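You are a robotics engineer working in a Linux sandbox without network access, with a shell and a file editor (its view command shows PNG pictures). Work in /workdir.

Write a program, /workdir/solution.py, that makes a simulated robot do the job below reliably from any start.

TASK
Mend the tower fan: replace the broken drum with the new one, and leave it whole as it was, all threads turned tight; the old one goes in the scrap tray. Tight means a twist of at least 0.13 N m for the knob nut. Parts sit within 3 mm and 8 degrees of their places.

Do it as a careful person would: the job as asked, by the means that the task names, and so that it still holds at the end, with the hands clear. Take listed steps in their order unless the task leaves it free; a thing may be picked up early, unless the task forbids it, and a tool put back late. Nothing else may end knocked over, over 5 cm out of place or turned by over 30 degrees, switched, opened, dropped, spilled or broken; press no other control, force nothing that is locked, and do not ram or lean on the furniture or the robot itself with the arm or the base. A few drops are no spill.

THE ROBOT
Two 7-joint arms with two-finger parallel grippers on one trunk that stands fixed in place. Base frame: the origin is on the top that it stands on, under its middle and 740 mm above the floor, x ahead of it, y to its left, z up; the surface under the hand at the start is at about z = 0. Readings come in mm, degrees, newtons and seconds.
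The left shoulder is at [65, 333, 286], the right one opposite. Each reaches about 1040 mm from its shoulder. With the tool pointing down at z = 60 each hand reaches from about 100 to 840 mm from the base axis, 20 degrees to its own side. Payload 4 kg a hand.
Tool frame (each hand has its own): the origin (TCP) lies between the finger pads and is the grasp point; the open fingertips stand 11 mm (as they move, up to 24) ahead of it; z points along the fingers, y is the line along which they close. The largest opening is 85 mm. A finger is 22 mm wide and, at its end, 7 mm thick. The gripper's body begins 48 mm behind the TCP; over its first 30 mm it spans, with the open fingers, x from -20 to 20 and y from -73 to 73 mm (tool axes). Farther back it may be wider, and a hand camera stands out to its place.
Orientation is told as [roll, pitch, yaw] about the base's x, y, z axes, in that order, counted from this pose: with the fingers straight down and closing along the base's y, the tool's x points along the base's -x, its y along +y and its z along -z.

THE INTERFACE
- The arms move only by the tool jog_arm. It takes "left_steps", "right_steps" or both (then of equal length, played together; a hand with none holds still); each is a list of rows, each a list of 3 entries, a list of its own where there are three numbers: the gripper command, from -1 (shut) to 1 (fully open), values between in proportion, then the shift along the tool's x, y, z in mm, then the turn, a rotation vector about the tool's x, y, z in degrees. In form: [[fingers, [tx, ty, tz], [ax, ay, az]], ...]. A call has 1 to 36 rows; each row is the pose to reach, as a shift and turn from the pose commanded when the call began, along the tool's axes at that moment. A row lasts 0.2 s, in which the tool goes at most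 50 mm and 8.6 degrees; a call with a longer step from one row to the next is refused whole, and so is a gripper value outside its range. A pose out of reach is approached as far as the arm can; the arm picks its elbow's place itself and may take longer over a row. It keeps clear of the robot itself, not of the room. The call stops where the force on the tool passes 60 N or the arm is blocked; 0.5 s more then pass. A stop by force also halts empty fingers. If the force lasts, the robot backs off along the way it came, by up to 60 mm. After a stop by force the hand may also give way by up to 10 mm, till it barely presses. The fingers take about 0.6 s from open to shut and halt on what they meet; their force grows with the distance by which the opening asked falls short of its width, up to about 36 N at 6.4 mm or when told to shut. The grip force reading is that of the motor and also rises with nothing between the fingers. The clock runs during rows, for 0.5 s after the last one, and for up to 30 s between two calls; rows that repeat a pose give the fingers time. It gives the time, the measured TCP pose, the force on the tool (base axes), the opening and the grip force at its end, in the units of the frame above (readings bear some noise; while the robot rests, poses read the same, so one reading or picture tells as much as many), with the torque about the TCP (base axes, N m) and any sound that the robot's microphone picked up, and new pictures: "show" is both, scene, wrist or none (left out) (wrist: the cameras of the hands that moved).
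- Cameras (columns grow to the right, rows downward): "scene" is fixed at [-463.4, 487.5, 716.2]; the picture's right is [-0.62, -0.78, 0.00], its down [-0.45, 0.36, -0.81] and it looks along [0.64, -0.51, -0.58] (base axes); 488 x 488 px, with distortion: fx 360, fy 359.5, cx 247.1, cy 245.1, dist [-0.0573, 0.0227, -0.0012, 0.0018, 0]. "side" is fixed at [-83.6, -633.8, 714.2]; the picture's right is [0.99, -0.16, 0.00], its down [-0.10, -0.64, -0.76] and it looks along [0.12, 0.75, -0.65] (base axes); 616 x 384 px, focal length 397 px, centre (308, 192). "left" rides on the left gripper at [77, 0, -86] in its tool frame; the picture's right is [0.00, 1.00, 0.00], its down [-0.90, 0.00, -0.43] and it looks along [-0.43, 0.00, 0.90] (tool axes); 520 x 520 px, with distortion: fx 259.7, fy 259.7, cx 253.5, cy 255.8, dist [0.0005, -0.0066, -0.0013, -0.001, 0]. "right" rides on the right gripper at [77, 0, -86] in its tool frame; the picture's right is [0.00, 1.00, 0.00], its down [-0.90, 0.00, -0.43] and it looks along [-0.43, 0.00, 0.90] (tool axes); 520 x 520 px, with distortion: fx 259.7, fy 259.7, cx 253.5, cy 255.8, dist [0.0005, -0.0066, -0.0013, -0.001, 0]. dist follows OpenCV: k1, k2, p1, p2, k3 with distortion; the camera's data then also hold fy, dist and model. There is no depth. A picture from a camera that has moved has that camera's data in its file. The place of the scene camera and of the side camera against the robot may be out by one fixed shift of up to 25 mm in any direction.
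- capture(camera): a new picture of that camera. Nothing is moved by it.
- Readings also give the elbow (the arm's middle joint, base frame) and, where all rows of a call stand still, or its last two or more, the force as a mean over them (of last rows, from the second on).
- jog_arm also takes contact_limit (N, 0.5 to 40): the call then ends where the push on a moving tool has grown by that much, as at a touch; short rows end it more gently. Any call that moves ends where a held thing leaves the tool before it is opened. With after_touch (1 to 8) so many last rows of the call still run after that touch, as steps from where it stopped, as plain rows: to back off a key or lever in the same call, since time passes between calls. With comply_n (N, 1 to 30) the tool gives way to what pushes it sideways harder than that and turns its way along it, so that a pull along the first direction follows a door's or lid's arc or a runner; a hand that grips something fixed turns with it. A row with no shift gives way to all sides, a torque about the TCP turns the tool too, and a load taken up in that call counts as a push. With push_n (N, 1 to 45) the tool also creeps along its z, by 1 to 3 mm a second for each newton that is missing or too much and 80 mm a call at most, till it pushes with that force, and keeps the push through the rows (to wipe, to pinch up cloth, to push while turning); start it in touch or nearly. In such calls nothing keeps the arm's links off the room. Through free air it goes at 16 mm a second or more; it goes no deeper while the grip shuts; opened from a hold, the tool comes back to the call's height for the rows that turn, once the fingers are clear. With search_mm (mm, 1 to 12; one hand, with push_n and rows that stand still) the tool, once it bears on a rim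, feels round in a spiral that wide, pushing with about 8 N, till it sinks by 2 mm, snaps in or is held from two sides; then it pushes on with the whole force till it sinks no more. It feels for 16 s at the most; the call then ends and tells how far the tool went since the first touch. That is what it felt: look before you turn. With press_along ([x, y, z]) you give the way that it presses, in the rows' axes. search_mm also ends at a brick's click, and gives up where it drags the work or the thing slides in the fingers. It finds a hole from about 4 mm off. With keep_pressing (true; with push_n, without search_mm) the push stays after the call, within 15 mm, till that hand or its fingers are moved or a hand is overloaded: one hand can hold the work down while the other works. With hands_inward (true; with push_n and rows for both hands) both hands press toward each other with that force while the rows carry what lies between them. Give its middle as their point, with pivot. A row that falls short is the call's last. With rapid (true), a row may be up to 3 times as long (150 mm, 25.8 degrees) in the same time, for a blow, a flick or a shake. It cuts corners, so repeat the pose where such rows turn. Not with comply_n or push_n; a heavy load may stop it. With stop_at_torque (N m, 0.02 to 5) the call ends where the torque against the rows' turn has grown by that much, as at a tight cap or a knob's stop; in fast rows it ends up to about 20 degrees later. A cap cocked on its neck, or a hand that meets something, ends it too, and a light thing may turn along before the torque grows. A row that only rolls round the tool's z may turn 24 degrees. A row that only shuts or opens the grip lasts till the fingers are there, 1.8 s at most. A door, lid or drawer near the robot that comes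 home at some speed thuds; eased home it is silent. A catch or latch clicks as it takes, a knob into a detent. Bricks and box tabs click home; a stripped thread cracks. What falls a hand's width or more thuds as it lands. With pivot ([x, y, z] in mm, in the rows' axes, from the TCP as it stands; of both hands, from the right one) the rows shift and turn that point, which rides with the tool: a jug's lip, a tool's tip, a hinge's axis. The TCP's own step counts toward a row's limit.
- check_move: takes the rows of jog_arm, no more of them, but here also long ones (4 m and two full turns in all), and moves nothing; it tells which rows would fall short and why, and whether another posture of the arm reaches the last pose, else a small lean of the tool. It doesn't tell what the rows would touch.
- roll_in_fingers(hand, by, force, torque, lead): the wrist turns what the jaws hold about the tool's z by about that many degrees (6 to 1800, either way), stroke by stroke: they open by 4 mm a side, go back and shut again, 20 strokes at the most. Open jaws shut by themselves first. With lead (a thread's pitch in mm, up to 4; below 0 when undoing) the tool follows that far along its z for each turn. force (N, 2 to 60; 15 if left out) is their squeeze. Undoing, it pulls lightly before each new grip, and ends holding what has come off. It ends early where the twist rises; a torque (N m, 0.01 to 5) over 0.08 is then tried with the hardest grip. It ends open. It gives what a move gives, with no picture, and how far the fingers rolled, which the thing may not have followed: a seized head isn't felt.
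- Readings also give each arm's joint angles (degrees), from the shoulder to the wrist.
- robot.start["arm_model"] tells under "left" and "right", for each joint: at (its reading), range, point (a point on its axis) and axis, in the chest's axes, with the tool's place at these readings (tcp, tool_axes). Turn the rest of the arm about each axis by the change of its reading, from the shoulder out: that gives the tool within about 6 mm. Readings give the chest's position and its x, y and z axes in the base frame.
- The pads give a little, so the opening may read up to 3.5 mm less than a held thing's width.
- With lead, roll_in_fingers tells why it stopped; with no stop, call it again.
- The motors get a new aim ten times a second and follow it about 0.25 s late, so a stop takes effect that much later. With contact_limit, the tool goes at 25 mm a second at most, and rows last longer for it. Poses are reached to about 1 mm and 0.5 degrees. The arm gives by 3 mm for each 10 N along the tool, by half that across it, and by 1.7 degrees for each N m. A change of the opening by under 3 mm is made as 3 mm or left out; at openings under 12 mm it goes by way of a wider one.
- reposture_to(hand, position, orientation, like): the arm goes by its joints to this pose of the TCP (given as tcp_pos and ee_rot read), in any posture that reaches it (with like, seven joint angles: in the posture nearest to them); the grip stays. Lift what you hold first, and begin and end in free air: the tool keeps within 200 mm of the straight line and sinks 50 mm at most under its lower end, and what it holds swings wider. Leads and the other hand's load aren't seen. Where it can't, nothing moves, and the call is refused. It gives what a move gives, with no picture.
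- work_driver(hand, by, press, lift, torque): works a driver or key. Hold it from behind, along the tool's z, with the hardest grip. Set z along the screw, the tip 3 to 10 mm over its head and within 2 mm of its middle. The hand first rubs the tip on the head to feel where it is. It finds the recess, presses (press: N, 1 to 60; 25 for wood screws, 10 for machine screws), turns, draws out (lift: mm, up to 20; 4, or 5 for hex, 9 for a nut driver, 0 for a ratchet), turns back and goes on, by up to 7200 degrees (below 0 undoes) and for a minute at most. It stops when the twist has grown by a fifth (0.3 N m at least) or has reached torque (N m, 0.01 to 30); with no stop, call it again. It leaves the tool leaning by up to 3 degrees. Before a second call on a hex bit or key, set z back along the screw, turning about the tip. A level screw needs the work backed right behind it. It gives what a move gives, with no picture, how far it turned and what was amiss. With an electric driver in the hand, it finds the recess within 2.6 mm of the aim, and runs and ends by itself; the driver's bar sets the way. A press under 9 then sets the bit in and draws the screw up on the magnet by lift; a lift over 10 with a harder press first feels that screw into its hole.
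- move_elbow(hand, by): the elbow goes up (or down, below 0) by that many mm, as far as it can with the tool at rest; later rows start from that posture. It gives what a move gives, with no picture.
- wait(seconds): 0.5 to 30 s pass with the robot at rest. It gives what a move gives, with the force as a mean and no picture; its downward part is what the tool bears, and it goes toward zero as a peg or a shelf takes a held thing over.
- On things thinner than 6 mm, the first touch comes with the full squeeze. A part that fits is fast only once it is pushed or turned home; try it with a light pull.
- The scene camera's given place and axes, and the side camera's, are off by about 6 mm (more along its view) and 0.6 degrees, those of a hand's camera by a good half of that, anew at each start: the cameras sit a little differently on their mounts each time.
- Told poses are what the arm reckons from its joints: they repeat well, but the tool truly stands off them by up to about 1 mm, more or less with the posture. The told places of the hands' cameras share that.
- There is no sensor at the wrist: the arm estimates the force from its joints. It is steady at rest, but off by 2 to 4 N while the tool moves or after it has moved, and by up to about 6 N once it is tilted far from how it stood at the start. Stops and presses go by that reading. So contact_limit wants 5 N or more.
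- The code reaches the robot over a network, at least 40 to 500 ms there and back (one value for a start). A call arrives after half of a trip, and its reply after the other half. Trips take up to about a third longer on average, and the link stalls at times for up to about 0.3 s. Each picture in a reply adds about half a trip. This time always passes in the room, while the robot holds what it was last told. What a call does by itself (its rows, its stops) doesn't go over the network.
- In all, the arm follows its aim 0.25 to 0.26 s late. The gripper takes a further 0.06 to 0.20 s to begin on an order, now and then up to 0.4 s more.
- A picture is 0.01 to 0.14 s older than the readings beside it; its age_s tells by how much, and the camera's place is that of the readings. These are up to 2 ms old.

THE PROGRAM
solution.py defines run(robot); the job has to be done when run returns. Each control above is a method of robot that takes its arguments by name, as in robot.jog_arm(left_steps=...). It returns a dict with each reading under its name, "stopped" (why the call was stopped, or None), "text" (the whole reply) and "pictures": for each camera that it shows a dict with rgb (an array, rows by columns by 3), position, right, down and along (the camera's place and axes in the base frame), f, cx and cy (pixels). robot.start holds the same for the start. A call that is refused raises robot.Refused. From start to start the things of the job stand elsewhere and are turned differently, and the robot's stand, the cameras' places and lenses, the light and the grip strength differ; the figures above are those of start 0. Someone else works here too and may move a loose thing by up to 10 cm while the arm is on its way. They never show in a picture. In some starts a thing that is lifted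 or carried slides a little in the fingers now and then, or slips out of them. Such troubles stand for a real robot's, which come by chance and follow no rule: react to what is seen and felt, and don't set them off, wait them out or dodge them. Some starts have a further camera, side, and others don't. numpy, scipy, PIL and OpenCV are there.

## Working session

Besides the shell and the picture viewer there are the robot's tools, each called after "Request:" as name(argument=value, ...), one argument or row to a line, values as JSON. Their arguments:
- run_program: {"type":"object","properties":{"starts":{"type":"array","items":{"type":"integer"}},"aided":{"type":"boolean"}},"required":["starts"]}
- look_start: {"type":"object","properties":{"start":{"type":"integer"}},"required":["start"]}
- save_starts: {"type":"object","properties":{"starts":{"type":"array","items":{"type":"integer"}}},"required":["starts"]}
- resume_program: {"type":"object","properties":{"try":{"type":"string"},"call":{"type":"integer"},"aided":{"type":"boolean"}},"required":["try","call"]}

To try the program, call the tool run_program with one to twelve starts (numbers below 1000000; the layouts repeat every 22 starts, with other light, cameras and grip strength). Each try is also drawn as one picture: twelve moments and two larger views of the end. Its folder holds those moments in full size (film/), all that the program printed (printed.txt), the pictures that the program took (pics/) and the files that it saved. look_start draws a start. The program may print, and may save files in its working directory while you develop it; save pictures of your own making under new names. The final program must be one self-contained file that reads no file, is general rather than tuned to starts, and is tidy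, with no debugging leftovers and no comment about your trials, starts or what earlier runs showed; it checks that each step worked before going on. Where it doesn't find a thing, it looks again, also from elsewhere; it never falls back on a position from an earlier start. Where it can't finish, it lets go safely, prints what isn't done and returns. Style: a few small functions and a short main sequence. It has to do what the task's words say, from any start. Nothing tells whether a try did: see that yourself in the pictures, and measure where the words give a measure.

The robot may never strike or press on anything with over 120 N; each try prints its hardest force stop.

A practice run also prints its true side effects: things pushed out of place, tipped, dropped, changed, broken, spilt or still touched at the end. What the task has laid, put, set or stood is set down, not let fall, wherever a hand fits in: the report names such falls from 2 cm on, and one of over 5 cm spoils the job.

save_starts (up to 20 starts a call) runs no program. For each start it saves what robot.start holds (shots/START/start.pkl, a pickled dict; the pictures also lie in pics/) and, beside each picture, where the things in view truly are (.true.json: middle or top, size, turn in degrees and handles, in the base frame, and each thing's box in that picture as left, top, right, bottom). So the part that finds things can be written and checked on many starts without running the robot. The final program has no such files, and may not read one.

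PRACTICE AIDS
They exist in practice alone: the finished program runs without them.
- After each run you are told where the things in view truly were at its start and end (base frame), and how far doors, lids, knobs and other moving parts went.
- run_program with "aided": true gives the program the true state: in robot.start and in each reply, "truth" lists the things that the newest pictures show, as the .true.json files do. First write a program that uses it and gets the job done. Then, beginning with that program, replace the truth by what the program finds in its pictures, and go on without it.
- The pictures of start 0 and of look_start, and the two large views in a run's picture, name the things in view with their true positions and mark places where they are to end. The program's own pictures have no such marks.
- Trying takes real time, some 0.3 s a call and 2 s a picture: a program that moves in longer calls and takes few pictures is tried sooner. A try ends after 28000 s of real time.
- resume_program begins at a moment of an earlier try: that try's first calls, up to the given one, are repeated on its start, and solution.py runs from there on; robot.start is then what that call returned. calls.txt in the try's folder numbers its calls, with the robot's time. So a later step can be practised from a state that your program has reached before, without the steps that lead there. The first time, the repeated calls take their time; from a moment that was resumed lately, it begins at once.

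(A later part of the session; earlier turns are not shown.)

Request:
run_program(
  starts=[23,24,26,27,29,31,32,34,35,36,40,43],
  aided=true,
)

```text
start 23: the program ran to its end; ended at 623 s after 335 calls; force stops 0; side effects: none; picture: runs/018_start23/film.png
truly, at the start (base frame, mm): tower fan foot middle [254.0, 89.0, 74.0], turned -174.0 degrees; drum middle [217.0, -101.0, 45.0], turned -71.0 degrees; louvre sleeve middle [254.0, 89.0, 75.0], turned -174.0 degrees; top plate middle [254.0, 89.0, 131.0], turned -174.0 degrees; knob nut middle [254.0, 89.0, 147.0], turned -174.0 degrees; broken drum middle [254.0, 89.0, 76.0], turned -174.0 degrees; scrap tray top [74.0, -174.0, 4.0], turned -70.0 degrees; tower fan leaflet middle [487.0, 24.0, 133.0], turned -84.0 degrees
truly, at the end (base frame, mm): tower fan foot middle [255.0, 90.0, 74.0], turned -172.0 degrees; drum middle [254.0, 91.0, 76.0], turned -63.0 degrees; louvre sleeve middle [254.0, 90.0, 75.0], turned -172.0 degrees; top plate middle [255.0, 90.0, 131.0], turned -172.0 degrees; knob nut middle [255.0, 90.0, 147.0], turned 38.0 degrees; broken drum middle [73.0, -175.0, 49.0], turned -110.0 degrees; scrap tray top [74.0, -174.0, 4.0], turned -70.0 degrees; scrap tray middle [74.0, -174.0, 14.0], turned -70.0 degrees; tower fan leaflet middle [487.0, 24.0, 133.0], turned -84.0 degrees; blower drum carton middle [500.0, -420.0, 55.0], turned -88.0 degrees
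Trouble: the fan isn't where it was
Trouble: the sleeve isn't where it was

start 24: the program ran to its end; ended at 592 s after 313 calls; force stops 0; side effects: none; picture: runs/018_start24/film.png
truly, at the start (base frame, mm): tower fan foot middle [63.0, 147.0, 74.0], turned 117.0 degrees; drum middle [235.0, 224.0, 45.0], turned 117.0 degrees; louvre sleeve middle [63.0, 147.0, 75.0], turned 117.0 degrees; top plate middle [63.0, 147.0, 131.0], turned 117.0 degrees; knob nut middle [63.0, 147.0, 147.0], turned 117.0 degrees; broken drum middle [63.0, 147.0, 76.0], turned 117.0 degrees; scrap tray top [186.0, 528.0, 4.0], turned 79.0 degrees; scrap tray middle [186.0, 528.0, 14.0], turned 79.0 degrees
truly, at the end (base frame, mm): tower fan foot middle [61.0, 150.0, 74.0], turned 113.0 degrees; drum middle [61.0, 150.0, 76.0], turned 131.0 degrees; louvre sleeve middle [61.0, 150.0, 75.0], turned 113.0 degrees; top plate middle [61.0, 149.0, 131.0], turned 113.0 degrees; knob nut middle [61.0, 150.0, 147.0], turned -35.0 degrees; broken drum middle [186.0, 530.0, 49.0], turned -162.0 degrees; scrap tray top [186.0, 528.0, 4.0], turned 79.0 degrees; blower drum carton middle [-250.0, 670.0, 55.0], turned 92.0 degrees; tower fan leaflet middle [-190.0, 176.0, 133.0], turned 98.0 degrees

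start 26: the program ran to its end; ended at 728 s after 418 calls; force stops 0; side effects: none; picture: runs/018_start26/film.png
truly, at the start (base frame, mm): tower fan foot middle [215.0, -194.0, 74.0], turned -139.0 degrees; drum middle [330.0, -258.0, 45.0], turned 101.0 degrees; louvre sleeve middle [215.0, -194.0, 75.0], turned -139.0 degrees; top plate middle [215.0, -194.0, 131.0], turned -139.0 degrees; knob nut middle [215.0, -194.0, 147.0], turned -139.0 degrees; broken drum middle [215.0, -194.0, 76.0], turned -139.0 degrees; scrap tray top [262.0, -379.0, 4.0], turned -55.0 degrees; tower fan leaflet middle [368.0, -12.0, 133.0], turned -43.0 degrees; scrap tray middle [262.0, -379.0, 14.0], turned -55.0 degrees
truly, at the end (base frame, mm): tower fan foot middle [215.0, -195.0, 74.0], turned -139.0 degrees; drum middle [215.0, -194.0, 76.0], turned 93.0 degrees; louvre sleeve middle [215.0, -195.0, 75.0], turned -138.0 degrees; top plate middle [215.0, -194.0, 131.0], turned -135.0 degrees; knob nut middle [215.0, -195.0, 147.0], turned 68.0 degrees; broken drum middle [261.0, -379.0, 49.0], turned -55.0 degrees; scrap tray top [262.0, -379.0, 4.0], turned -55.0 degrees; tower fan leaflet middle [368.0, -12.0, 133.0], turned -43.0 degrees; scrap tray middle [262.0, -379.0, 14.0], turned -55.0 degrees
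Trouble: the right hand finds no way
Trouble: the scrap tray isn't where it was
Trouble: the scrap tray is not to be found

start 27: the program ran to its end; ended at 893 s after 431 calls; force stops 0; side effects: none; picture: runs/018_start27/film.png
truly, at the start (base frame, mm): tower fan foot middle [201.0, 175.0, 74.0], turned -93.0 degrees; drum middle [201.0, 30.0, 45.0], turned 112.0 degrees; louvre sleeve middle [201.0, 175.0, 75.0], turned -93.0 degrees; top plate middle [201.0, 175.0, 131.0], turned -93.0 degrees; knob nut middle [201.0, 175.0, 147.0], turned -93.0 degrees; broken drum middle [201.0, 175.0, 76.0], turned -93.0 degrees; scrap tray top [154.0, -174.0, 4.0], turned -104.0 degrees; tower fan leaflet middle [432.0, 186.0, 133.0], turned -71.0 degrees
truly, at the end (base frame, mm): tower fan foot middle [203.0, 176.0, 74.0], turned -85.0 degrees; louvre sleeve middle [204.0, 176.0, 75.0], turned -84.0 degrees; top plate middle [204.0, 176.0, 131.0], turned -87.0 degrees; knob nut middle [203.0, 176.0, 147.0], turned 94.0 degrees; broken drum middle [152.0, -173.0, 49.0], turned 167.0 degrees; scrap tray top [154.0, -174.0, 4.0], turned -104.0 degrees; scrap tray middle [154.0, -174.0, 14.0], turned -104.0 degrees
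Trouble: the scrap tray is not to be found
Trouble: the fan isn't where it was
Trouble: the scrap tray isn't where it was
Trouble: the scrap tray isn't where it was

start 29: the program ran to its end; ended at 859 s after 435 calls; force stops 0; side effects: none; picture: runs/018_start29/film.png
truly, at the start (base frame, mm): tower fan foot middle [119.0, -187.0, 74.0], turned -62.0 degrees; drum middle [215.0, -336.0, 45.0], turned 79.0 degrees; louvre sleeve middle [119.0, -187.0, 75.0], turned -62.0 degrees; top plate middle [119.0, -187.0, 131.0], turned -62.0 degrees; knob nut middle [119.0, -187.0, 147.0], turned -62.0 degrees; scrap tray top [169.0, -607.0, 4.0], turned -91.0 degrees; tower fan leaflet middle [450.0, -351.0, 133.0], turned -84.0 degrees; blower drum carton middle [500.0, -720.0, 55.0], turned -88.0 degrees; scrap tray middle [169.0, -607.0, 14.0], turned -91.0 degrees
truly, at the end (base frame, mm): tower fan foot middle [119.0, -187.0, 74.0], turned -62.0 degrees; drum middle [119.0, -186.0, 76.0], turned 77.0 degrees; louvre sleeve middle [120.0, -186.0, 75.0], turned -62.0 degrees; top plate middle [119.0, -186.0, 131.0], turned -63.0 degrees; knob nut middle [119.0, -187.0, 147.0], turned 151.0 degrees; broken drum middle [168.0, -607.0, 49.0], turned 169.0 degrees; scrap tray top [169.0, -607.0, 4.0], turned -91.0 degrees; scrap tray middle [169.0, -607.0, 14.0], turned -91.0 degrees; blower drum carton middle [500.0, -720.0, 55.0], turned -88.0 degrees
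Trouble: the fan isn't where it was

start 31: the program ran to its end; ended at 647 s after 382 calls; force stops 0; side effects: none; picture: runs/018_start31/film.png
truly, at the start (base frame, mm): tower fan foot middle [145.0, 55.0, 74.0], turned 73.0 degrees; drum middle [147.0, 165.0, 45.0], turned -61.0 degrees; louvre sleeve middle [145.0, 55.0, 75.0], turned 73.0 degrees; top plate middle [145.0, 55.0, 131.0], turned 73.0 degrees; knob nut middle [145.0, 55.0, 147.0], turned 73.0 degrees; broken drum middle [145.0, 55.0, 76.0], turned 73.0 degrees; scrap tray top [0.0, 172.0, 4.0], turned -87.0 degrees
truly, at the end (base frame, mm): tower fan foot middle [146.0, 53.0, 74.0], turned 77.0 degrees; drum middle [146.0, 54.0, 76.0], turned -64.0 degrees; louvre sleeve middle [146.0, 54.0, 75.0], turned 80.0 degrees; top plate middle [146.0, 54.0, 131.0], turned 75.0 degrees; knob nut middle [146.0, 53.0, 147.0], turned -154.0 degrees; broken drum middle [0.0, 172.0, 49.0], turned 106.0 degrees; scrap tray top [0.0, 172.0, 4.0], turned -87.0 degrees; tower fan leaflet middle [-192.0, 16.0, 133.0], turned 92.0 degrees; scrap tray middle [0.0, 172.0, 14.0], turned -87.0 degrees
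Trouble: the scrap tray isn't where it was
Trouble: the sleeve doesn't go home
Trouble: the sleeve doesn't go home

start 32: the program ran to its end; ended at 533 s after 301 calls; force stops 0; side effects: none; picture: runs/018_start32/film.png
truly, at the start (base frame, mm): tower fan foot middle [192.0, -202.0, 74.0], turned -36.0 degrees; drum middle [227.0, -377.0, 45.0], turned 25.0 degrees; louvre sleeve middle [192.0, -202.0, 75.0], turned -36.0 degrees; top plate middle [192.0, -202.0, 131.0], turned -36.0 degrees; knob nut middle [192.0, -202.0, 147.0], turned -36.0 degrees; broken drum middle [192.0, -202.0, 76.0], turned -36.0 degrees; scrap tray top [33.0, -544.0, 4.0], turned -112.0 degrees; blower drum carton middle [500.0, -720.0, 55.0], turned -88.0 degrees; tower fan leaflet middle [510.0, -263.0, 133.0], turned -93.0 degrees
truly, at the end (base frame, mm): tower fan foot middle [193.0, -204.0, 74.0], turned -34.0 degrees; drum middle [194.0, -204.0, 76.0], turned 51.0 degrees; louvre sleeve middle [194.0, -204.0, 75.0], turned -32.0 degrees; top plate middle [102.0, -246.0, 7.0], turned -53.0 degrees; knob nut middle [300.0, -126.0, 9.0], turned -142.0 degrees; broken drum middle [28.0, -545.0, 49.0], turned -112.0 degrees; scrap tray top [33.0, -544.0, 4.0], turned -112.0 degrees; scrap tray middle [33.0, -544.0, 14.0], turned -112.0 degrees
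Trouble: the left hand was held up: None
Trouble: the fan isn't where it was
Trouble: the top plate isn't between the fingers
Trouble: the top plate isn't where it was
Trouble: no hand can bring the top plate to its place
Trouble: no hand can bring the top plate to its place
Trouble: no hand can bring the top plate to its place
Trouble: no hand can bring the top plate to its place
Not done: put back the top plate, screw the knob nut tight, check the scrap tray

start 34: the program ran to its end; ended at 649 s after 380 calls; force stops 0; side effects: none; picture: runs/018_start34/film.png
truly, at the start (base frame, mm): tower fan foot middle [202.0, 230.0, 74.0], turned -88.0 degrees; drum middle [91.0, 241.0, 45.0], turned -2.0 degrees; louvre sleeve middle [202.0, 230.0, 75.0], turned -88.0 degrees; top plate middle [202.0, 230.0, 131.0], turned -88.0 degrees; knob nut middle [202.0, 230.0, 147.0], turned -88.0 degrees; broken drum middle [202.0, 230.0, 76.0], turned -88.0 degrees; scrap tray top [181.0, -162.0, 4.0], turned -87.0 degrees; tower fan leaflet middle [464.0, 139.0, 133.0], turned -83.0 degrees; scrap tray middle [181.0, -162.0, 14.0], turned -87.0 degrees; blower drum carton middle [500.0, -320.0, 55.0], turned -88.0 degrees
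truly, at the end (base frame, mm): tower fan foot middle [200.0, 233.0, 74.0], turned -86.0 degrees; drum middle [201.0, 232.0, 76.0], turned -17.0 degrees; louvre sleeve middle [200.0, 233.0, 75.0], turned -85.0 degrees; top plate middle [201.0, 233.0, 131.0], turned -86.0 degrees; knob nut middle [200.0, 233.0, 147.0], turned -93.0 degrees; broken drum middle [193.0, -138.0, 49.0], turned -107.0 degrees; scrap tray top [181.0, -162.0, 4.0], turned -87.0 degrees; scrap tray middle [181.0, -162.0, 14.0], turned -87.0 degrees; tower fan leaflet middle [464.0, 139.0, 133.0], turned -83.0 degrees
Trouble: the fan isn't where it was

start 35: the program ran to its end; ended at 587 s after 363 calls; force stops 0; side effects: none; picture: runs/018_start35/film.png
truly, at the start (base frame, mm): tower fan foot middle [321.0, -248.0, 74.0], turned -28.0 degrees; drum middle [187.0, -312.0, 45.0], turned 82.0 degrees; louvre sleeve middle [321.0, -248.0, 75.0], turned -28.0 degrees; top plate middle [321.0, -248.0, 131.0], turned -28.0 degrees; knob nut middle [321.0, -248.0, 147.0], turned -28.0 degrees; broken drum middle [321.0, -248.0, 76.0], turned -28.0 degrees; scrap tray top [260.0, -516.0, 4.0], turned -142.0 degrees; tower fan leaflet middle [520.0, -195.0, 133.0], turned -89.0 degrees; scrap tray middle [260.0, -516.0, 14.0], turned -142.0 degrees; blower drum carton middle [500.0, -720.0, 55.0], turned -88.0 degrees
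truly, at the end (base frame, mm): tower fan foot middle [322.0, -250.0, 74.0], turned -27.0 degrees; drum middle [322.0, -250.0, 76.0], turned 85.0 degrees; louvre sleeve middle [202.0, -72.0, 53.0], turned -64.0 degrees; top plate middle [175.0, -200.0, 7.0], turned -60.0 degrees; knob nut middle [275.0, -126.0, 9.0], turned -150.0 degrees; broken drum middle [260.0, -516.0, 49.0], turned -133.0 degrees; scrap tray top [260.0, -516.0, 4.0], turned -142.0 degrees; tower fan leaflet middle [520.0, -195.0, 133.0], turned -89.0 degrees; scrap tray middle [260.0, -516.0, 14.0], turned -142.0 degrees
Trouble: the hand can't set the sleeve down there
Trouble: the sleeve doesn't go home
Trouble: the sleeve doesn't go home
Trouble: the hand can't set the sleeve down there
Trouble: the sleeve doesn't go home
Trouble: the hand can't set the sleeve down there
Not done: put back the sleeve, put back the top plate, screw the knob nut tight, check the scrap tray

start 36: the program ran to its end; ended at 629 s after 325 calls; force stops 0; side effects: none; picture: runs/018_start36/film.png
truly, at the start (base frame, mm): tower fan foot middle [218.0, -180.0, 74.0], turned -155.0 degrees; drum middle [184.0, -336.0, 45.0], turned -39.0 degrees; louvre sleeve middle [218.0, -180.0, 75.0], turned -155.0 degrees; top plate middle [218.0, -180.0, 131.0], turned -155.0 degrees; knob nut middle [218.0, -180.0, 147.0], turned -155.0 degrees; broken drum middle [218.0, -180.0, 76.0], turned -155.0 degrees; scrap tray top [147.0, -603.0, 4.0], turned -61.0 degrees; tower fan leaflet middle [420.0, -341.0, 133.0], turned -87.0 degrees; blower drum carton middle [500.0, -720.0, 55.0], turned -88.0 degrees
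truly, at the end (base frame, mm): tower fan foot middle [219.0, -183.0, 74.0], turned -155.0 degrees; drum middle [219.0, -183.0, 76.0], turned -34.0 degrees; louvre sleeve middle [220.0, -183.0, 75.0], turned -154.0 degrees; top plate middle [219.0, -183.0, 131.0], turned -154.0 degrees; knob nut middle [219.0, -183.0, 147.0], turned 56.0 degrees; broken drum middle [146.0, -603.0, 49.0], turned 40.0 degrees; scrap tray top [147.0, -603.0, 4.0], turned -61.0 degrees; scrap tray middle [147.0, -603.0, 14.0], turned -61.0 degrees; tower fan leaflet middle [420.0, -341.0, 133.0], turned -87.0 degrees
Trouble: the fan isn't where it was

start 40: the program ran to its end; ended at 936 s after 507 calls; force stops 0; side effects: none; picture: runs/018_start40/film.png
truly, at the start (base frame, mm): tower fan foot middle [121.0, 190.0, 74.0], turned -73.0 degrees; drum middle [237.0, -66.0, 45.0], turned -129.0 degrees; louvre sleeve middle [121.0, 190.0, 75.0], turned -73.0 degrees; top plate middle [121.0, 190.0, 131.0], turned -73.0 degrees; knob nut middle [121.0, 190.0, 147.0], turned -73.0 degrees; broken drum middle [121.0, 190.0, 76.0], turned -73.0 degrees; scrap tray top [66.0, -174.0, 4.0], turned -93.0 degrees; tower fan leaflet middle [488.0, 171.0, 133.0], turned -89.0 degrees
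truly, at the end (base frame, mm): tower fan foot middle [121.0, 190.0, 74.0], turned -70.0 degrees; louvre sleeve middle [121.0, 191.0, 75.0], turned -70.0 degrees; top plate middle [121.0, 191.0, 131.0], turned -69.0 degrees; knob nut middle [121.0, 190.0, 147.0], turned 143.0 degrees; broken drum middle [67.0, -175.0, 49.0], turned -153.0 degrees; scrap tray top [66.0, -174.0, 4.0], turned -93.0 degrees; scrap tray middle [66.0, -174.0, 14.0], turned -93.0 degrees
Trouble: the fan isn't where it was
Trouble: the right hand finds no way
Trouble: the top plate doesn't go home
Trouble: the scrap tray isn't where it was

start 43: the program ran to its end; ended at 779 s after 455 calls; force stops 0; side effects: none; picture: runs/018_start43/film.png
truly, at the start (base frame, mm): tower fan foot middle [149.0, 218.0, 74.0], turned -76.0 degrees; drum middle [307.0, 44.0, 45.0], turned -144.0 degrees; louvre sleeve middle [149.0, 218.0, 75.0], turned -76.0 degrees; top plate middle [149.0, 218.0, 131.0], turned -76.0 degrees; knob nut middle [149.0, 218.0, 147.0], turned -76.0 degrees; broken drum middle [149.0, 218.0, 76.0], turned -76.0 degrees; scrap tray top [66.0, -161.0, 4.0], turned -79.0 degrees; tower fan leaflet middle [426.0, 334.0, 133.0], turned -78.0 degrees; blower drum carton middle [450.0, -270.0, 55.0], turned -88.0 degrees
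truly, at the end (base frame, mm): tower fan foot middle [150.0, 220.0, 74.0], turned -75.0 degrees; drum middle [149.0, 219.0, 76.0], turned -150.0 degrees; louvre sleeve middle [147.0, 219.0, 78.0], turned 106.0 degrees; top plate middle [250.0, 124.0, 7.0], turned -80.0 degrees; knob nut middle [26.0, 150.0, 9.0], turned -173.0 degrees; broken drum middle [58.0, -162.0, 49.0], turned -33.0 degrees; scrap tray top [66.0, -161.0, 4.0], turned -79.0 degrees; scrap tray middle [66.0, -161.0, 14.0], turned -79.0 degrees; tower fan leaflet middle [426.0, 334.0, 133.0], turned -78.0 degrees
Trouble: the sleeve doesn't go home
Trouble: the sleeve doesn't go home
Trouble: the sleeve doesn't go home
Trouble: the sleeve doesn't go home
Trouble: the sleeve doesn't go home
Trouble: the sleeve doesn't go home
Not done: put back the sleeve, put back the top plate, screw the knob nut tight, check the scrap tray
```

```bash
cd /workdir; for s in 43 35 31; do echo == $s; grep -E "= (sight (fan|sleeve)|measure_in_hand sleeve|lower sleeve|calibrate)|TROUBLE" runs/018_start$s/log.txt | sed -e 's/inhand.*TRUE/TRUE/; s/ cpu.*//; s/, /,/g; s/ t0.0//' | cut -c8-120 | head -${N:-32}; done
```

```text
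== 43
#9 = sight fan True [147.1,218.7,0.0] y14.2 TRUE [149.0,218.0] z0.0 y-76.0 t0
#15 = sight fan True [148.7,218.4,0.0] y14.4 TRUE [149.0,218.0] z0.0 y-76.0 t0
#18 = sight fan True [148.8,217.8,0.0] y14.7 TRUE [149.0,218.0] z0.0 y-76.0 t0
#21 = sight fan True [147.8,218.3,0.0] y14.5 TRUE [149.0,218.0] z0.0 y-76.0 t0
#25 = sight fan True [148.3,218.9,0.0] y14.4 TRUE [149.0,218.0] z0.0 y-76.0 t0
#25 = calibrate [-0.2,-0.3,2.9] [0.17,0.02,0.06] [148.5,218.3,0.0] y14.4 TRUE [149.0,218.0] z0.0 y-76.0 t0
#28 = sight fan True [148.4,218.5,0.0] y14.5 TRUE [149.0,218.0] z0.0 y-76.0 t0
#141 = sight fan True [148.2,219.5,0.0] y15.5 TRUE [148.0,219.0] z0.0 y-75.0 t0
#159 = sight fan True [148.2,219.9,0.0] y15.4 TRUE [148.0,219.0] z0.0 y-75.0 t0
#165 = measure_in_hand sleeve [148.7,220.6,22.0] y-164.6 TRUE [148.0,219.0] z22.0 y-75.0 t1
#169 = measure_in_hand sleeve [148.8,50.2,49.9] y-170.3 t0.3 TRUE [149.0,49.0] z50.0 y-81.0 t1
#171 = lower sleeve 0.0
#174 = sight sleeve True [148.3,49.2,0.0] y-159.0 TRUE [148.0,48.0] z0.0 y-80.0 t0
#177 = sight fan True [148.1,219.5,0.0] y15.6 TRUE [148.0,219.0] z0.0 y-75.0 t0
#224 = sight fan True [148.1,219.6,0.0] y15.6 TRUE [148.0,219.0] z0.0 y-75.0 t0
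#232 = sight fan True [148.2,219.6,0.0] y15.6 TRUE [148.0,219.0] z0.0 y-75.0 t0
#238 = sight sleeve True [147.4,48.8,0.0] y-168.0 TRUE [148.0,48.0] z0.0 y-80.0 t0
#244 = measure_in_hand sleeve [147.6,49.0,-1.1] y-167.0 TRUE [148.0,49.0] z0.0 y-80.0 t0
#250 = measure_in_hand sleeve [148.6,220.3,168.6] y15.5 t0.1 TRUE [148.0,220.0] z169.0 y102.0 t0
#250 = sight fan True [148.0,219.6,0.0] y15.4 TRUE [148.0,219.0] z0.0 y-75.0 t0
#255 = measure_in_hand sleeve [148.4,220.9,26.3] y15.1 t0.1 TRUE [148.0,220.0] z27.0 y102.0 t0
#255 = lower sleeve 4.3
#258 = measure_in_hand sleeve [148.7,221.0,26.5] y28.1 t0.2 TRUE [148.0,220.0] z27.0 y115.0 t0
#258 = lower sleeve 4.5
#261 = measure_in_hand sleeve [148.8,221.0,26.3] y-0.6 t0.4 TRUE [148.0,221.0] z26.0 y87.0 t1
#261 = lower sleeve 4.3
#264 = measure_in_hand sleeve [148.0,220.1,25.9] y12.1 t0.4 TRUE [148.0,219.0] z26.0 y100.0 t1
#264 = lower sleeve 3.9
#265 ! TROUBLE in fit_on the sleeve doesn't go home
#268 = measure_in_hand sleeve [150.9,51.2,49.0] y11.4 t0.5 TRUE [151.0,50.0] z49.0 y99.0 t1
#270 = lower sleeve -0.7
#273 = sight sleeve True [151.8,49.5,0.0] y10.0 TRUE [152.0,49.0] z0.0 y98.0 t0
== 35
#12 = sight fan True [323.4,-248.5,0.0] y-118.6 TRUE [321.0,-248.0] z0.0 y-28.0 t0
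#17 = sight fan True [322.0,-249.9,0.0] y-118.2 TRUE [321.0,-248.0] z0.0 y-28.0 t0
#20 = sight fan True [318.8,-249.0,0.0] y-118.1 TRUE [321.0,-248.0] z0.0 y-28.0 t0
#23 = sight fan True [320.8,-246.6,0.0] y-118.3 TRUE [321.0,-248.0] z0.0 y-28.0 t0
#26 = sight fan True [324.1,-248.4,0.0] y-118.4 TRUE [321.0,-248.0] z0.0 y-28.0 t0
#26 = calibrate [-1.4,-2.0,-0.5] [0.04,0.01,0.04] [321.2,-248.4,0.0] y-118.3 TRUE [321.0,-248.0] z0.0 y-28.0 t0
#29 = sight fan True [321.4,-248.5,0.0] y-118.5 TRUE [321.0,-248.0] z0.0 y-28.0 t0
#93 = sight fan True [321.4,-249.8,0.0] y-117.7 TRUE [322.0,-250.0] z0.0 y-27.0 t0
#112 = sight fan True [321.5,-249.6,0.0] y-117.8 TRUE [322.0,-250.0] z0.0 y-27.0 t0
#118 = measure_in_hand sleeve [321.6,-248.5,22.0] y-84.8 TRUE [321.0,-249.0] z22.0 y-27.0 t0
#122 = measure_in_hand sleeve [324.5,-49.7,50.1] y-59.0 t0.1 TRUE [325.0,-50.0] z50.0 y-23.0 t0
#124 = lower sleeve -0.0
#127 = sight sleeve True [325.2,-50.4,0.0] y-90.0 TRUE [325.0,-51.0] z0.0 y-44.0 t0
#130 = sight fan True [321.4,-249.8,0.0] y-117.6 TRUE [322.0,-250.0] z0.0 y-27.0 t0
#185 = sight fan True [321.5,-249.6,0.0] y-117.9 TRUE [322.0,-250.0] z0.0 y-27.0 t0
#191 = sight fan True [321.4,-249.7,0.0] y-117.9 TRUE [322.0,-250.0] z0.0 y-27.0 t0
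#194 = sight sleeve True [325.2,-50.1,0.0] y-138.0 TRUE [325.0,-51.0] z0.0 y-44.0 t0
#200 = measure_in_hand sleeve [324.6,-49.8,0.0] y-138.0 TRUE [325.0,-51.0] z0.0 y-44.0 t0
#201 ! TROUBLE in hold_over the hand can't set the sleeve down there
#205 = measure_in_hand sleeve [325.8,-50.2,49.5] y-140.9 t0.2 TRUE [326.0,-50.0] z50.0 y-46.0 t0
#207 = lower sleeve -0.3
#210 = sight sleeve True [324.8,-49.7,0.0] y-139.0 TRUE [325.0,-50.0] z0.0 y-45.0 t0
#213 = sight sleeve True [324.9,-50.1,0.0] y-91.0 TRUE [325.0,-50.0] z0.0 y-45.0 t0
#219 = measure_in_hand sleeve [324.5,-49.3,0.0] y-151.0 TRUE [324.0,-50.0] z0.0 y-45.0 t0
#223 = measure_in_hand sleeve [321.3,-250.2,168.4] y-139.9 t0.1 TRUE [322.0,-251.0] z168.0 y-11.0 t0
#223 = sight fan True [321.4,-249.6,0.0] y-117.8 TRUE [322.0,-250.0] z0.0 y-27.0 t0
#227 = measure_in_hand sleeve [321.8,-251.6,26.4] y-86.0 t0.6 TRUE [322.0,-250.0] z26.0 y10.0 t2
#227 = lower sleeve 4.4
#230 = measure_in_hand sleeve [323.1,-250.8,26.4] y-82.0 t0.6 TRUE [323.0,-250.0] z26.0 y25.0 t1
#230 = lower sleeve 4.4
#233 = measure_in_hand sleeve [322.0,-253.4,25.2] y-98.9 t0.6 TRUE [322.0,-252.0] z24.0 y-3.0 t3
#233 = lower sleeve 3.2
== 31
#9 = sight fan True [142.0,55.5,0.0] y-16.4 TRUE [145.0,55.0] z0.0 y73.0 t0
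#12 = sight fan True [142.1,55.2,0.0] y-16.5 TRUE [145.0,55.0] z0.0 y73.0 t0
#15 = sight fan True [146.8,57.1,0.0] y-16.5 TRUE [145.0,55.0] z0.0 y73.0 t0
#18 = sight fan True [148.3,52.1,0.0] y-16.4 TRUE [145.0,55.0] z0.0 y73.0 t0
#21 = sight fan True [143.8,51.6,0.0] y-16.5 TRUE [145.0,55.0] z0.0 y73.0 t0
#21 = calibrate [-1.0,0.6,3.3] [0.02,-0.3,-0.04] [145.6,54.1,0.0] y-16.6 TRUE [145.0,55.0] z0.0 y73.0 t0
#24 = sight fan True [145.6,53.9,0.0] y-16.5 TRUE [145.0,55.0] z0.0 y73.0 t0
#89 = sight fan True [145.9,53.1,0.0] y-13.2 TRUE [145.0,54.0] z0.0 y77.0 t0
#107 = sight fan True [145.5,53.0,0.0] y-12.9 TRUE [145.0,54.0] z0.0 y77.0 t0
#113 = measure_in_hand sleeve [146.1,53.7,21.2] y-12.9 TRUE [146.0,54.0] z22.0 y77.0 t0
#117 = measure_in_hand sleeve [225.0,-76.1,50.3] y-29.2 t0.1 TRUE [224.0,-76.0] z51.0 y59.0 t0
#119 = lower sleeve -0.2
#122 = sight sleeve True [224.4,-74.1,0.0] y-32.0 TRUE [224.0,-74.0] z0.0 y59.0 t0
#125 = sight fan True [145.4,52.9,0.0] y-13.0 TRUE [145.0,54.0] z0.0 y77.0 t0
#135 ! TROUBLE in hold_over the scrap tray isn't where it was
#179 = sight fan True [146.2,53.4,0.0] y-13.2 TRUE [145.0,54.0] z0.0 y77.0 t0
#186 = sight fan True [146.3,53.2,0.0] y-13.2 TRUE [146.0,54.0] z0.0 y77.0 t0
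#189 = sight sleeve True [223.6,-74.1,0.0] y-9.0 TRUE [224.0,-74.0] z0.0 y59.0 t0
#197 = measure_in_hand sleeve [224.4,-74.2,-1.0] y-9.0 TRUE [224.0,-74.0] z0.0 y59.0 t0
#201 = measure_in_hand sleeve [146.6,53.2,167.0] y-1.2 t0.2 TRUE [146.0,54.0] z169.0 y55.0 t0
#201 = sight fan True [145.9,53.5,0.0] y-13.0 TRUE [146.0,54.0] z0.0 y77.0 t0
#205 = measure_in_hand sleeve [145.7,53.8,26.0] y-23.8 t0.2 TRUE [145.0,54.0] z27.0 y43.0 t0
#205 = lower sleeve 4.0
#208 = measure_in_hand sleeve [146.0,54.8,25.7] y-9.8 t0.1 TRUE [145.0,55.0] z27.0 y57.0 t0
#208 = lower sleeve 3.7
#211 = measure_in_hand sleeve [145.6,54.1,26.0] y-11.8 t0.2 TRUE [145.0,55.0] z27.0 y55.0 t0
#211 = lower sleeve 4.0
#214 = measure_in_hand sleeve [146.4,54.7,25.6] y2.0 t0.1 TRUE [146.0,55.0] z26.0 y69.0 t1
#214 = lower sleeve 3.6
#215 ! TROUBLE in fit_on the sleeve doesn't go home
#218 = measure_in_hand sleeve [225.9,-100.4,50.4] y-30.9 t0.2 TRUE [225.0,-100.0] z51.0 y47.0 t0
#220 = lower sleeve -0.8
```

```bash
cd /workdir && for s in 23 26 27 29 31 32 34 36 40; do echo == $s; grep -B3 "TROUBLE" runs/018_start$s/log.txt | grep -v "capture\|^--\|> \|jog_" | sed -e 's/ cpu.*//; s/, /,/g; s/ t0.0//; s/\.0\([],]\)/\1/g; s/  */ /g' | cut -d' ' -f3- | cut -c1-150 | grep -v "sleeve doesn\|lower sleeve" | head -14; done
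```

```text
== 23
#15 fit [('fan','[254.6,87.7,0] y5.6',0.7)] dz-0.1
#15 = sight fan True [254.6,87.7,0] y95.6 TRUE [254,89] z0.0 y-174.0 t0
#15 ! TROUBLE in calibrate the fan isn't where it was
#199 fit [('sleeve','[168,229.2,0] y80.0',0.07)] 
#199 fit [('sleeve','[125.5,261.5,0] y0.0',0.68)] 
#199 = sight sleeve True [125.5,261.5,0] y80.0 TRUE [124,262] z0.0 y169.0 t0
#199 ! TROUBLE in approach the sleeve isn't where it was
== 26
#14 = route right 27 rows to [79,495,320,-149,0] cost [0,0,0,0,0,0,0,0,111.3] z [393,415,401,388,374,360,347,334,320]
#14 = route right 26 rows to [79,495,320,-149,0] cost [0,0,0,0,0,0,0,0,111.3] z [347,340,342,344,347,349,351,353,320]
#14 ! TROUBLE in find the right hand finds no way
#179 fit [('scrap tray','[259.3,-380.6,0] y125.0',0.41)] 
#179 fit [('scrap tray','[245.6,-406.4,0] y79.0',0.05)] 
#179 = sight scrap tray False [257.1,-382.4,0] y125.1 TRUE [262,-379] z0.0 y-55.0 t0
#179 ! TROUBLE in hold_over the scrap tray isn't where it was
#219 fit [('scrap tray','[242.2,-477.4,0] y172.2',0.03)] dz-0.0
#219 = sight scrap tray False [257.1,-382.4,0] y125.1 TRUE [262,-379] z0.0 y-55.0 t0
#219 ! TROUBLE in find the scrap tray is not to be found
== 27
#35 fit [('scrap tray','[310,-537,0] y0.0',0.0)] dz0.0
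#35 = sight scrap tray False None TRUE [154,-174] z0.0 y-104.0 t0
#35 ! TROUBLE in find the scrap tray is not to be found
#56 fit [('fan','[203.4,172.2,0] y-2.8',0.7)] dz3.5
#56 = sight fan True [203.4,172.2,0] y177.2 TRUE [201,175] z0.0 y-93.0 t0
#56 ! TROUBLE in calibrate the fan isn't where it was
#206 fit [('scrap tray','[154.6,-175.6,0] y76.1',0.41)] 
#206 fit [('scrap tray','[171.9,-195.2,0] y49.6',0.12)] 
#206 = sight scrap tray False [145.3,-173.5,0] y76.0 TRUE [154,-174] z0.0 y-104.0 t0
#206 ! TROUBLE in hold_over the scrap tray isn't where it was
#393 fit [('scrap tray','[147.1,-182.1,0] y76.0',0.0)] dz-16.5
#393 fit [('scrap tray','[147,-182.1,0] y76.0',0.0)] dz-16.7
#393 = sight scrap tray False [152.8,-176.1,0] y76.0 TRUE [154,-174] z0.0 y-104.0 t0
#393 ! TROUBLE in scrap the scrap tray isn't where it was
== 29
#22 fit [('fan','[119.9,-190.9,0] y27.9',0.74)] dz-0.1
#22 = sight fan True [119.9,-190.9,0] y-152.1 TRUE [119,-187] z0.0 y-62.0 t0
#22 ! TROUBLE in calibrate the fan isn't where it was
== 31
#135 fit [('scrap tray','[17.1,158.9,0] y3.7',0.29)] 
#135 fit [('scrap tray','[1.2,170.6,0] y93.6',0.54)] 
#135 = sight scrap tray True [1.2,170.6,0] y93.6 TRUE [0,172] z0.0 y-87.0 t0
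#135 ! TROUBLE in hold_over the scrap tray isn't where it was
#214 = measure_in_hand sleeve [146.4,54.7,25.6] y2.0 t0.1 inhand [0.4,0.7,98.7] y146.0 t0.4 TRUE [146,55] z26.0 y69.0 t1
#251 = measure_in_hand sleeve [147.1,53.4,25.4] y-12.3 inhand [-0.1,0.6,98.3] y146.0 t0.4 TRUE [146,54] z25.0 y32.0 t2
== 32
#223 = route left 26 rows to [-76,551,267,-16,0] cost [0.1,0.1,0,0,0,0,0.1,0.4,2.7] z [133,111,89,67,45,64,147,230,267]
#225 ! TROUBLE in hold_over the left hand was held up: None
#250 = measure_in_hand sleeve [194.5,-205.3,168.5] y67.9 t0.4 inhand [-0.8,-1.2,100.6] y140.9 t0.3 TRUE [194,-204] z170.0 y147.0 t0
#250 fit [('fan','[194.1,-204.2,0] y56.5',0.81)] 
#250 = sight fan True [194.1,-204.2,0] y-123.5 TRUE [193,-204] z0.0 y-34.0 t0
#250 ! TROUBLE in hold_over the fan isn't where it was
#290 fit [('top plate','[49.8,-176.3,0] y30.0',0.0)] 
#291 ! TROUBLE in approach the top plate isn't between the fingers
#295 fit [('top plate','[49.8,-176.3,0] y30.0',0.0)] 
#295 fit [('top plate','[101.8,-250,0] y0.0',0.49)] 
#295 = sight top plate True [101.8,-250,0] y30.0 TRUE [102,-246] z0.0 y-53.0 t0
#295 ! TROUBLE in approach the top plate isn't where it was
#296 = plan top plate cost inf None None
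#296 = plan top plate cost inf None None
== 34
#16 fit [('fan','[200,222.1,0] y2.3',0.7)] dz-3.8
#16 = sight fan True [200,222.1,0] y-177.7 TRUE [202,230] z0.0 y-88.0 t0
#16 ! TROUBLE in calibrate the fan isn't where it was
== 36
#26 fit [('fan','[219.1,-179.8,0] y24.3',0.71)] dz-6.4
#26 = sight fan True [219.1,-179.8,0] y114.3 TRUE [218,-180] z0.0 y-155.0 t0
#26 ! TROUBLE in calibrate the fan isn't where it was
== 40
#17 fit [('fan','[121.8,192.8,0] y17.1',0.72)] dz-7.0
#17 = sight fan True [121.8,192.8,0] y-162.9 TRUE [121,190] z0.0 y-73.0 t0
#17 ! TROUBLE in calibrate the fan isn't where it was
#181 = route right 11 rows to [78,671,148,-128,-0] cost [0.4,0.4,0.2,111.9] z [276,280,202,148]
#181 = route right 9 rows to [78,671,148,-128,-0] cost [0.4,0.2,111.9] z [268,206,148]
#181 ! TROUBLE in hold_over the right hand finds no way
#318 = measure_in_hand top plate [116.4,191.7,118.6] y-159.9 t0.5 inhand [-5.8,0.1,30.5] y139.8 t0.1 TRUE [122,190] z124.0 y-69.0 t0
#318 = lower top plate -5.4
#319 ! TROUBLE in fit_on the top plate doesn't go home
#474 fit [('scrap tray','[63.1,-170.2,0] y87.0',0.0)] dz-15.9
#474 fit [('scrap tray','[63,-170.2,0] y87.1',0.0)] dz-15.7
#474 = sight scrap tray False [65,-172.9,0] y87.1 TRUE [66,-174] z0.0 y-93.0 t0
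#474 ! TROUBLE in scrap the scrap tray isn't where it was
```

```bash
cd /workdir && cat dev/ds.py | head -60; ls runs/018_start27/pics | head -5; W=200 dev/lg 018 26 10 15 | head -14;  W=200 dev/lg 018 40 178 181 | head; W=260 dev/lg 018 32 222 226; W=200 dev/lg 018 40 312 319
```

```text
# dataset of captures from aided dev runs
import sys,re,ast,json,glob,os,pickle
exec(open('/workdir/dev/sol.py').read()); np.set_printoptions(precision=2,suppress=True,linewidth=200)
NAMES={'fan':'tower fan foot','scrap tray':'scrap tray','broken drum':'broken drum','new drum':'drum','sleeve':'louvre sleeve','top plate':'top plate','knob nut':'knob nut'}
class _R: pass
def things():
    sys.path.insert(0,'/workdir/dev'); import geo
    r=_R(); r.start=geo.load(0); j=Job(r); return j,{t.name:t for t in j.room.things}
def loadpic(f):
    p=json.load(open(f[:-4]+'.json')); p['rgb']=cv2.imread(f)[...,::-1].copy(); return p
def vec(s): return np.array(ast.literal_eval(s[s.index('['):s.index(']')+1]))
def caps(d):
    pics=[f for f in sorted(glob.glob(d+'/pics/*.png'),key=lambda f:int(os.path.basename(f).split('_')[0])) if not os.path.basename(f).startswith('000')]
    out=[]; pose={}; mount={'left':np.eye(4),'right':np.eye(4)}; w=None; cal={}
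    for l in open(d+'/log.txt'):
        m=re.search(r' (jog_|move|wait) ([lr]) .*?-> (\[.*?\]) (\[.*?\])',l)
        if m: pose[m[2]]=nudge(np.r_[vec(m[3]),Rotation.from_euler('xyz',vec(m[4]),degrees=True).as_rotvec(degrees=True)])@tool((0,0,0),180)
        if '= choose_worker' in l: w=l.split('choose_worker ')[1].split()[0]
        if '= calibrate' in l:
            a=re.findall(r'\[.*?\]',l); mount[w]=nudge(np.r_[vec(a[0]),vec(a[1])]); cal[w]=True
        if '   capture' in l:
            cam=l.split()[-1]; n=int(l.split()[1][1:]); tf=d+'/truth_%03d.json'%n
            out.append(dict(run=d,n=n,cam=cam,file=pics[len(out)],pose=pose.get(cam[0]),mount=mount.get(cam),cal=cam in cal,truth={t['name']:t for t in json.load(open(tf))} if os.path.exists(tf) else {},held=None,sights=[]))
        if '= measure_in_hand' in l:
            out[-1]['held']=l.split('measure_in_hand ')[1].split(' [')[0]; out[-1]['est']=vec(l[l.index('inhand'):])
        if '= sight' in l: out[-1]['sights'].append(re.search(r'sight (.*) (True|False)',l).groups())
    return out
def tpose(c,name):
    t=c['truth'].get(NAMES[name])
    return t and 'centre' in t and frame((*t['centre'][:2],t['foot_top_z'][0]),t['yaw']-90)
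def overlay(c,items,box=None,k=3):
    v=View(loadpic(c['file']),c['mount']); im=cv2.resize(v.picture['rgb'][...,::-1],None,fx=k,fy=k,interpolation=cv2.INTER_CUBIC); im=np.uint8(255*(im/255.)**.7)
    for (t,P),col in zip(items,[(0,0,255),(0,255,255),(255,0,255)]):
        for pts in (t.points,t.bore):
            if pts is not None:
                px=(v.project(carried(P,pts))+.5)*k-.5; cv2.polylines(im,[cv2.convexHull(np.int32(px*16))],True,col,1,cv2.LINE_AA,4)
    px=v.project(carried(items[0][1],items[0][0].points))*k; m=(px.max(0)+px.min(0))/2; h=box or int(np.ptp(px,axis=0).max()*.7)
    im=cv2.resize(cv2.getRectSubPix(im,(2*h,2*h),tuple(map(float,m))),(400,400),interpolation=cv2.INTER_AREA); cv2.putText(im,'%s#%d'%(c['run'][5:],c['n']),(3,14),0,.5,(0,255,255)); return im
def sheet(ims,cols=4,f='pics/m.png'):
    ims=list(ims)
    while len(ims)%cols: ims.append(ims[0]*0)
    cv2.imwrite(f,np.vstack([np.hstack(ims[i:i+cols]) for i in range(0,len(ims),cols)]))
000_left.json
000_left.png
000_right.json
000_right.png
000_scene.json
 12.8 #10 jog_ l 7 ([-96,-194.9,-0.2],[0,-0,-30]) -> [390.9,6.3,319.5] [0.1,-0.1,120.2] F [-1,-0.8,0.3] Tz 0.13 w 85.2 
 12.8 #11 fit [('scrap tray','[318,16.3,0] y111.1 t0.0',0.01)] dz-0.1
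 12.8 #11 = sight scrap tray False None TRUE [262,-379] z0.0 y-55.0 t0
 12.8 #11 > stand_by left 
 12.8 #11 = route left 13 rows to [-100,440,320,0,0] cost [0,0,0,0,0] z [342,349,345,332,320]
 17.3 #13 jog_ l 13 ([-109.3,407.4,0.1],[0,0,40]) -> [-17.3,-103.2,319.7] [-0.1,-0.3,80] F [0.4,0,1.2] Tz 0.06 w 85.2 
 17.3 #13 = route right 24 rows to [79,495,320,-149,0] cost [0,0,0,0,0,0,0,111.3] z [359,357,354,350,346,343,339,320]
 17.3 #13 = route right 24 rows to [79,495,320,-149,0] cost [0,0,0,0,0,0,0,111.3] z [373,385,380,369,358,347,337,320]
 19.2 #14 move r 0 {'by': 250} -> [430.3,-533.2,361.3] [-0.1,-0.1,0] F [0.4,0.2,-0.3] Tz 0.04 w 85.2 ['right hand out of reach,approached as far as the arm can: row 1']
 19.2 #14 = route right 27 rows to [79,495,320,-149,0] cost [0,0,0,0,0,0,0,0,111.3] z [393,415,401,388,374,360,347,334,320]
 19.2 #14 = route right 26 rows to [79,495,320,-149,0] cost [0,0,0,0,0,0,0,0,111.3] z [347,340,342,344,347,349,351,353,320]
 19.2 #14 ! TROUBLE in find the right hand finds no way
 19.2 #14 > take_stock
 345.8 #178 jog_ r 10 ([-0.3,0.2,-146.2],[0,-0,-0]) -> [121.2,189.3,264.8] [-0.1,-0.2,160.3] F [1.2,-0.2,-0.5] Tz -0.17 w 57.7 
 345.8 #178 > hold_over right on_bench
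 345.8 #178 > stand_by left 
 345.8 #178 = route left 5 rows to [70,380,320,90,0] cost [0,0] z [320,320]
 352.7 #180 jog_ l 5 ([129.8,-83.3,0.3],[-0,-0,-20]) -> [190.7,685.7,318.9] [0.1,-0.2,-19.8] F [1.2,0.6,0.4] Tz -0.02 w 85.2 
 352.7 #180 = route right 12 rows to [78,671,148,-128,-0] cost [0.5,0.4,0.2,111.9] z [322,266,193,148]
 352.7 #180 = route right 13 rows to [78,671,148,-128,-0] cost [0.7,0.4,0.3,0.2,111.9] z [268,279,246,182,148]
 355.4 #181 move r 0 {'by': 250} -> [121.2,189.3,264.9] [-0.1,-0.2,160.3] F [1.2,-0.1,-0.4] Tz -0.18 w 57.7 ['right hand out of reach,approached as far as the arm can: row 1']
 355.4 #181 = route right 11 rows to [78,671,148,-128,-0] cost [0.4,0.4,0.2,111.9] z [276,280,202,148]
 355.4 #181 = route right 9 rows to [78,671,148,-128,-0] cost [0.4,0.2,111.9] z [268,206,148]
 411.2 #222 fit [('sleeve','[248.7,-48.8,0] y-120.0 t0.0',0.26)] 
 411.2 #222 fit [('sleeve','[249.2,-50,-1.5] y-120.0 t0.0',0.8)] 
 411.2 #222 = measure_in_hand sleeve [249.2,-50,-1.5] y-121.0 t0.0 inhand [-0.9,-0.4,99.2] y-149.0 t0.0 TRUE [250,-51] z0.0 y-3.0 t0
 413.2 #223 jog_ l 4 ([0.1,-0.4,-49.8],[-0,-0,-0]) -> [249.1,-49.4,147.6] [0,0,-90] F [0.5,-0.5,-2.1] Tz -0.08 w 58.0 
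 413.2 #223 > hold_over left on_fan
 413.2 #223 = route left 26 rows to [-76,551,267,-16,0] cost [0.1,0.1,0,0,0,0,0.1,0.4,2.7] z [133,111,89,67,45,64,147,230,267]
 420.6 #225 jog_ l 13 ([6.8,10.1,95.1],[5,-5,94]) -> [262.9,-48.4,75.6] [1.3,-5.8,177] F [-3,4.1,45.4] Tz 0.7 w 59.6 
 420.6 #225 ! TROUBLE in hold_over the left hand was held up: None
 422.5 #226 jog_ l 6 ([-10.1,2.3,-99.5],[0,0,-0]) -> [259.7,-45.3,153.3] [-0.1,-5.9,176.1] F [-0.7,-0.4,-1.5] Tz -0.06 w 59.6 
 570.6 #312 jog_ r 1 ([-0.1,-0.1,14.2],[-0,-0,-0]) -> [126.5,188,183.4] [0.2,0,160] F [0.9,1.2,1.3] Tz -0.18 w 57.7 
 571.7 #313 jog_ r 1 ([0.1,0,3.4],[0,0,-0]) -> [126.7,188.2,180.1] [0.3,0,160] F [0.1,0.9,0.5] Tz 0.07 w 57.7 
 573.2 #314 jog_ r 7 {'contact_limit': 7} ([-0.2,-0.3,32.5],[-0,-0,0]) -> [126.6,189,173.1] [0.2,0,160] F [0.2,-0.5,0.4] Tz 0.07 w 57.7 STOP stopped in row 4 (right hand): the force on the tool change
 573.2 #315 fit [('top plate','[121.1,190.8,142.7] y-159.8 t0.1',0.69)] 
 573.2 #315 fit [('top plate','[127.4,188.9,148.6] y-159.8 t0.1',0.75)] 
 573.2 #315 = measure_in_hand top plate [121.1,190.8,142.7] y-159.8 t0.1 inhand [-5.8,0.1,30.4] y139.8 t0.1 TRUE [126,189] z148.0 y-69.0 t1
 573.2 #315 = lower top plate 18.7
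 579.5 #316 jog_ r 2 {'push_n': 8,'search_mm': 3} ([0,0,0],[0,0,0]) -> [122.1,189.5,149.2] [-0.2,-0.3,159.9] F [-1.3,1.1,1.4] Tz 0.1 w 57.7 STOP stopped in row 2 (right hand): it sank and bears again,
 580.5 #317 jog_ r 1 {'contact_limit': 7} ([0,0,0.9],[-0,-0,0]) -> [122,189.6,149.1] [-0.3,-0.3,159.9] F [-1.1,0.4,3.4] Tz 0.11 w 57.7 
 580.5 #318 fit [('top plate','[116.4,191.7,118.6] y-159.9 t0.5',0.7)] 
 580.5 #318 fit [('top plate','[122.4,189.5,124.3] y-159.9 t0.5',0.84)] 
 580.5 #318 = measure_in_hand top plate [116.4,191.7,118.6] y-159.9 t0.5 inhand [-5.8,0.1,30.5] y139.8 t0.1 TRUE [122,190] z124.0 y-69.0 t0
 580.5 #318 = lower top plate -5.4
 582.7 #319 jog_ r 4 ([-0.4,-0.2,-49.9],[0,-0,-0]) -> [121.9,189.4,198.1] [-0.2,-0.3,159.9] F [0.5,-0.3,0.1] Tz -0.01 w 57.7 
 582.7 #319 ! TROUBLE in fit_on the top plate doesn't go home
 582.7 #319 > take_stock
 582.7 #319 > hold_over right on_bench
 582.7 #319 = route right 7 rows to [71,609,80,-102,0] cost [0.4,0.1,0] z [216,163,80]
```

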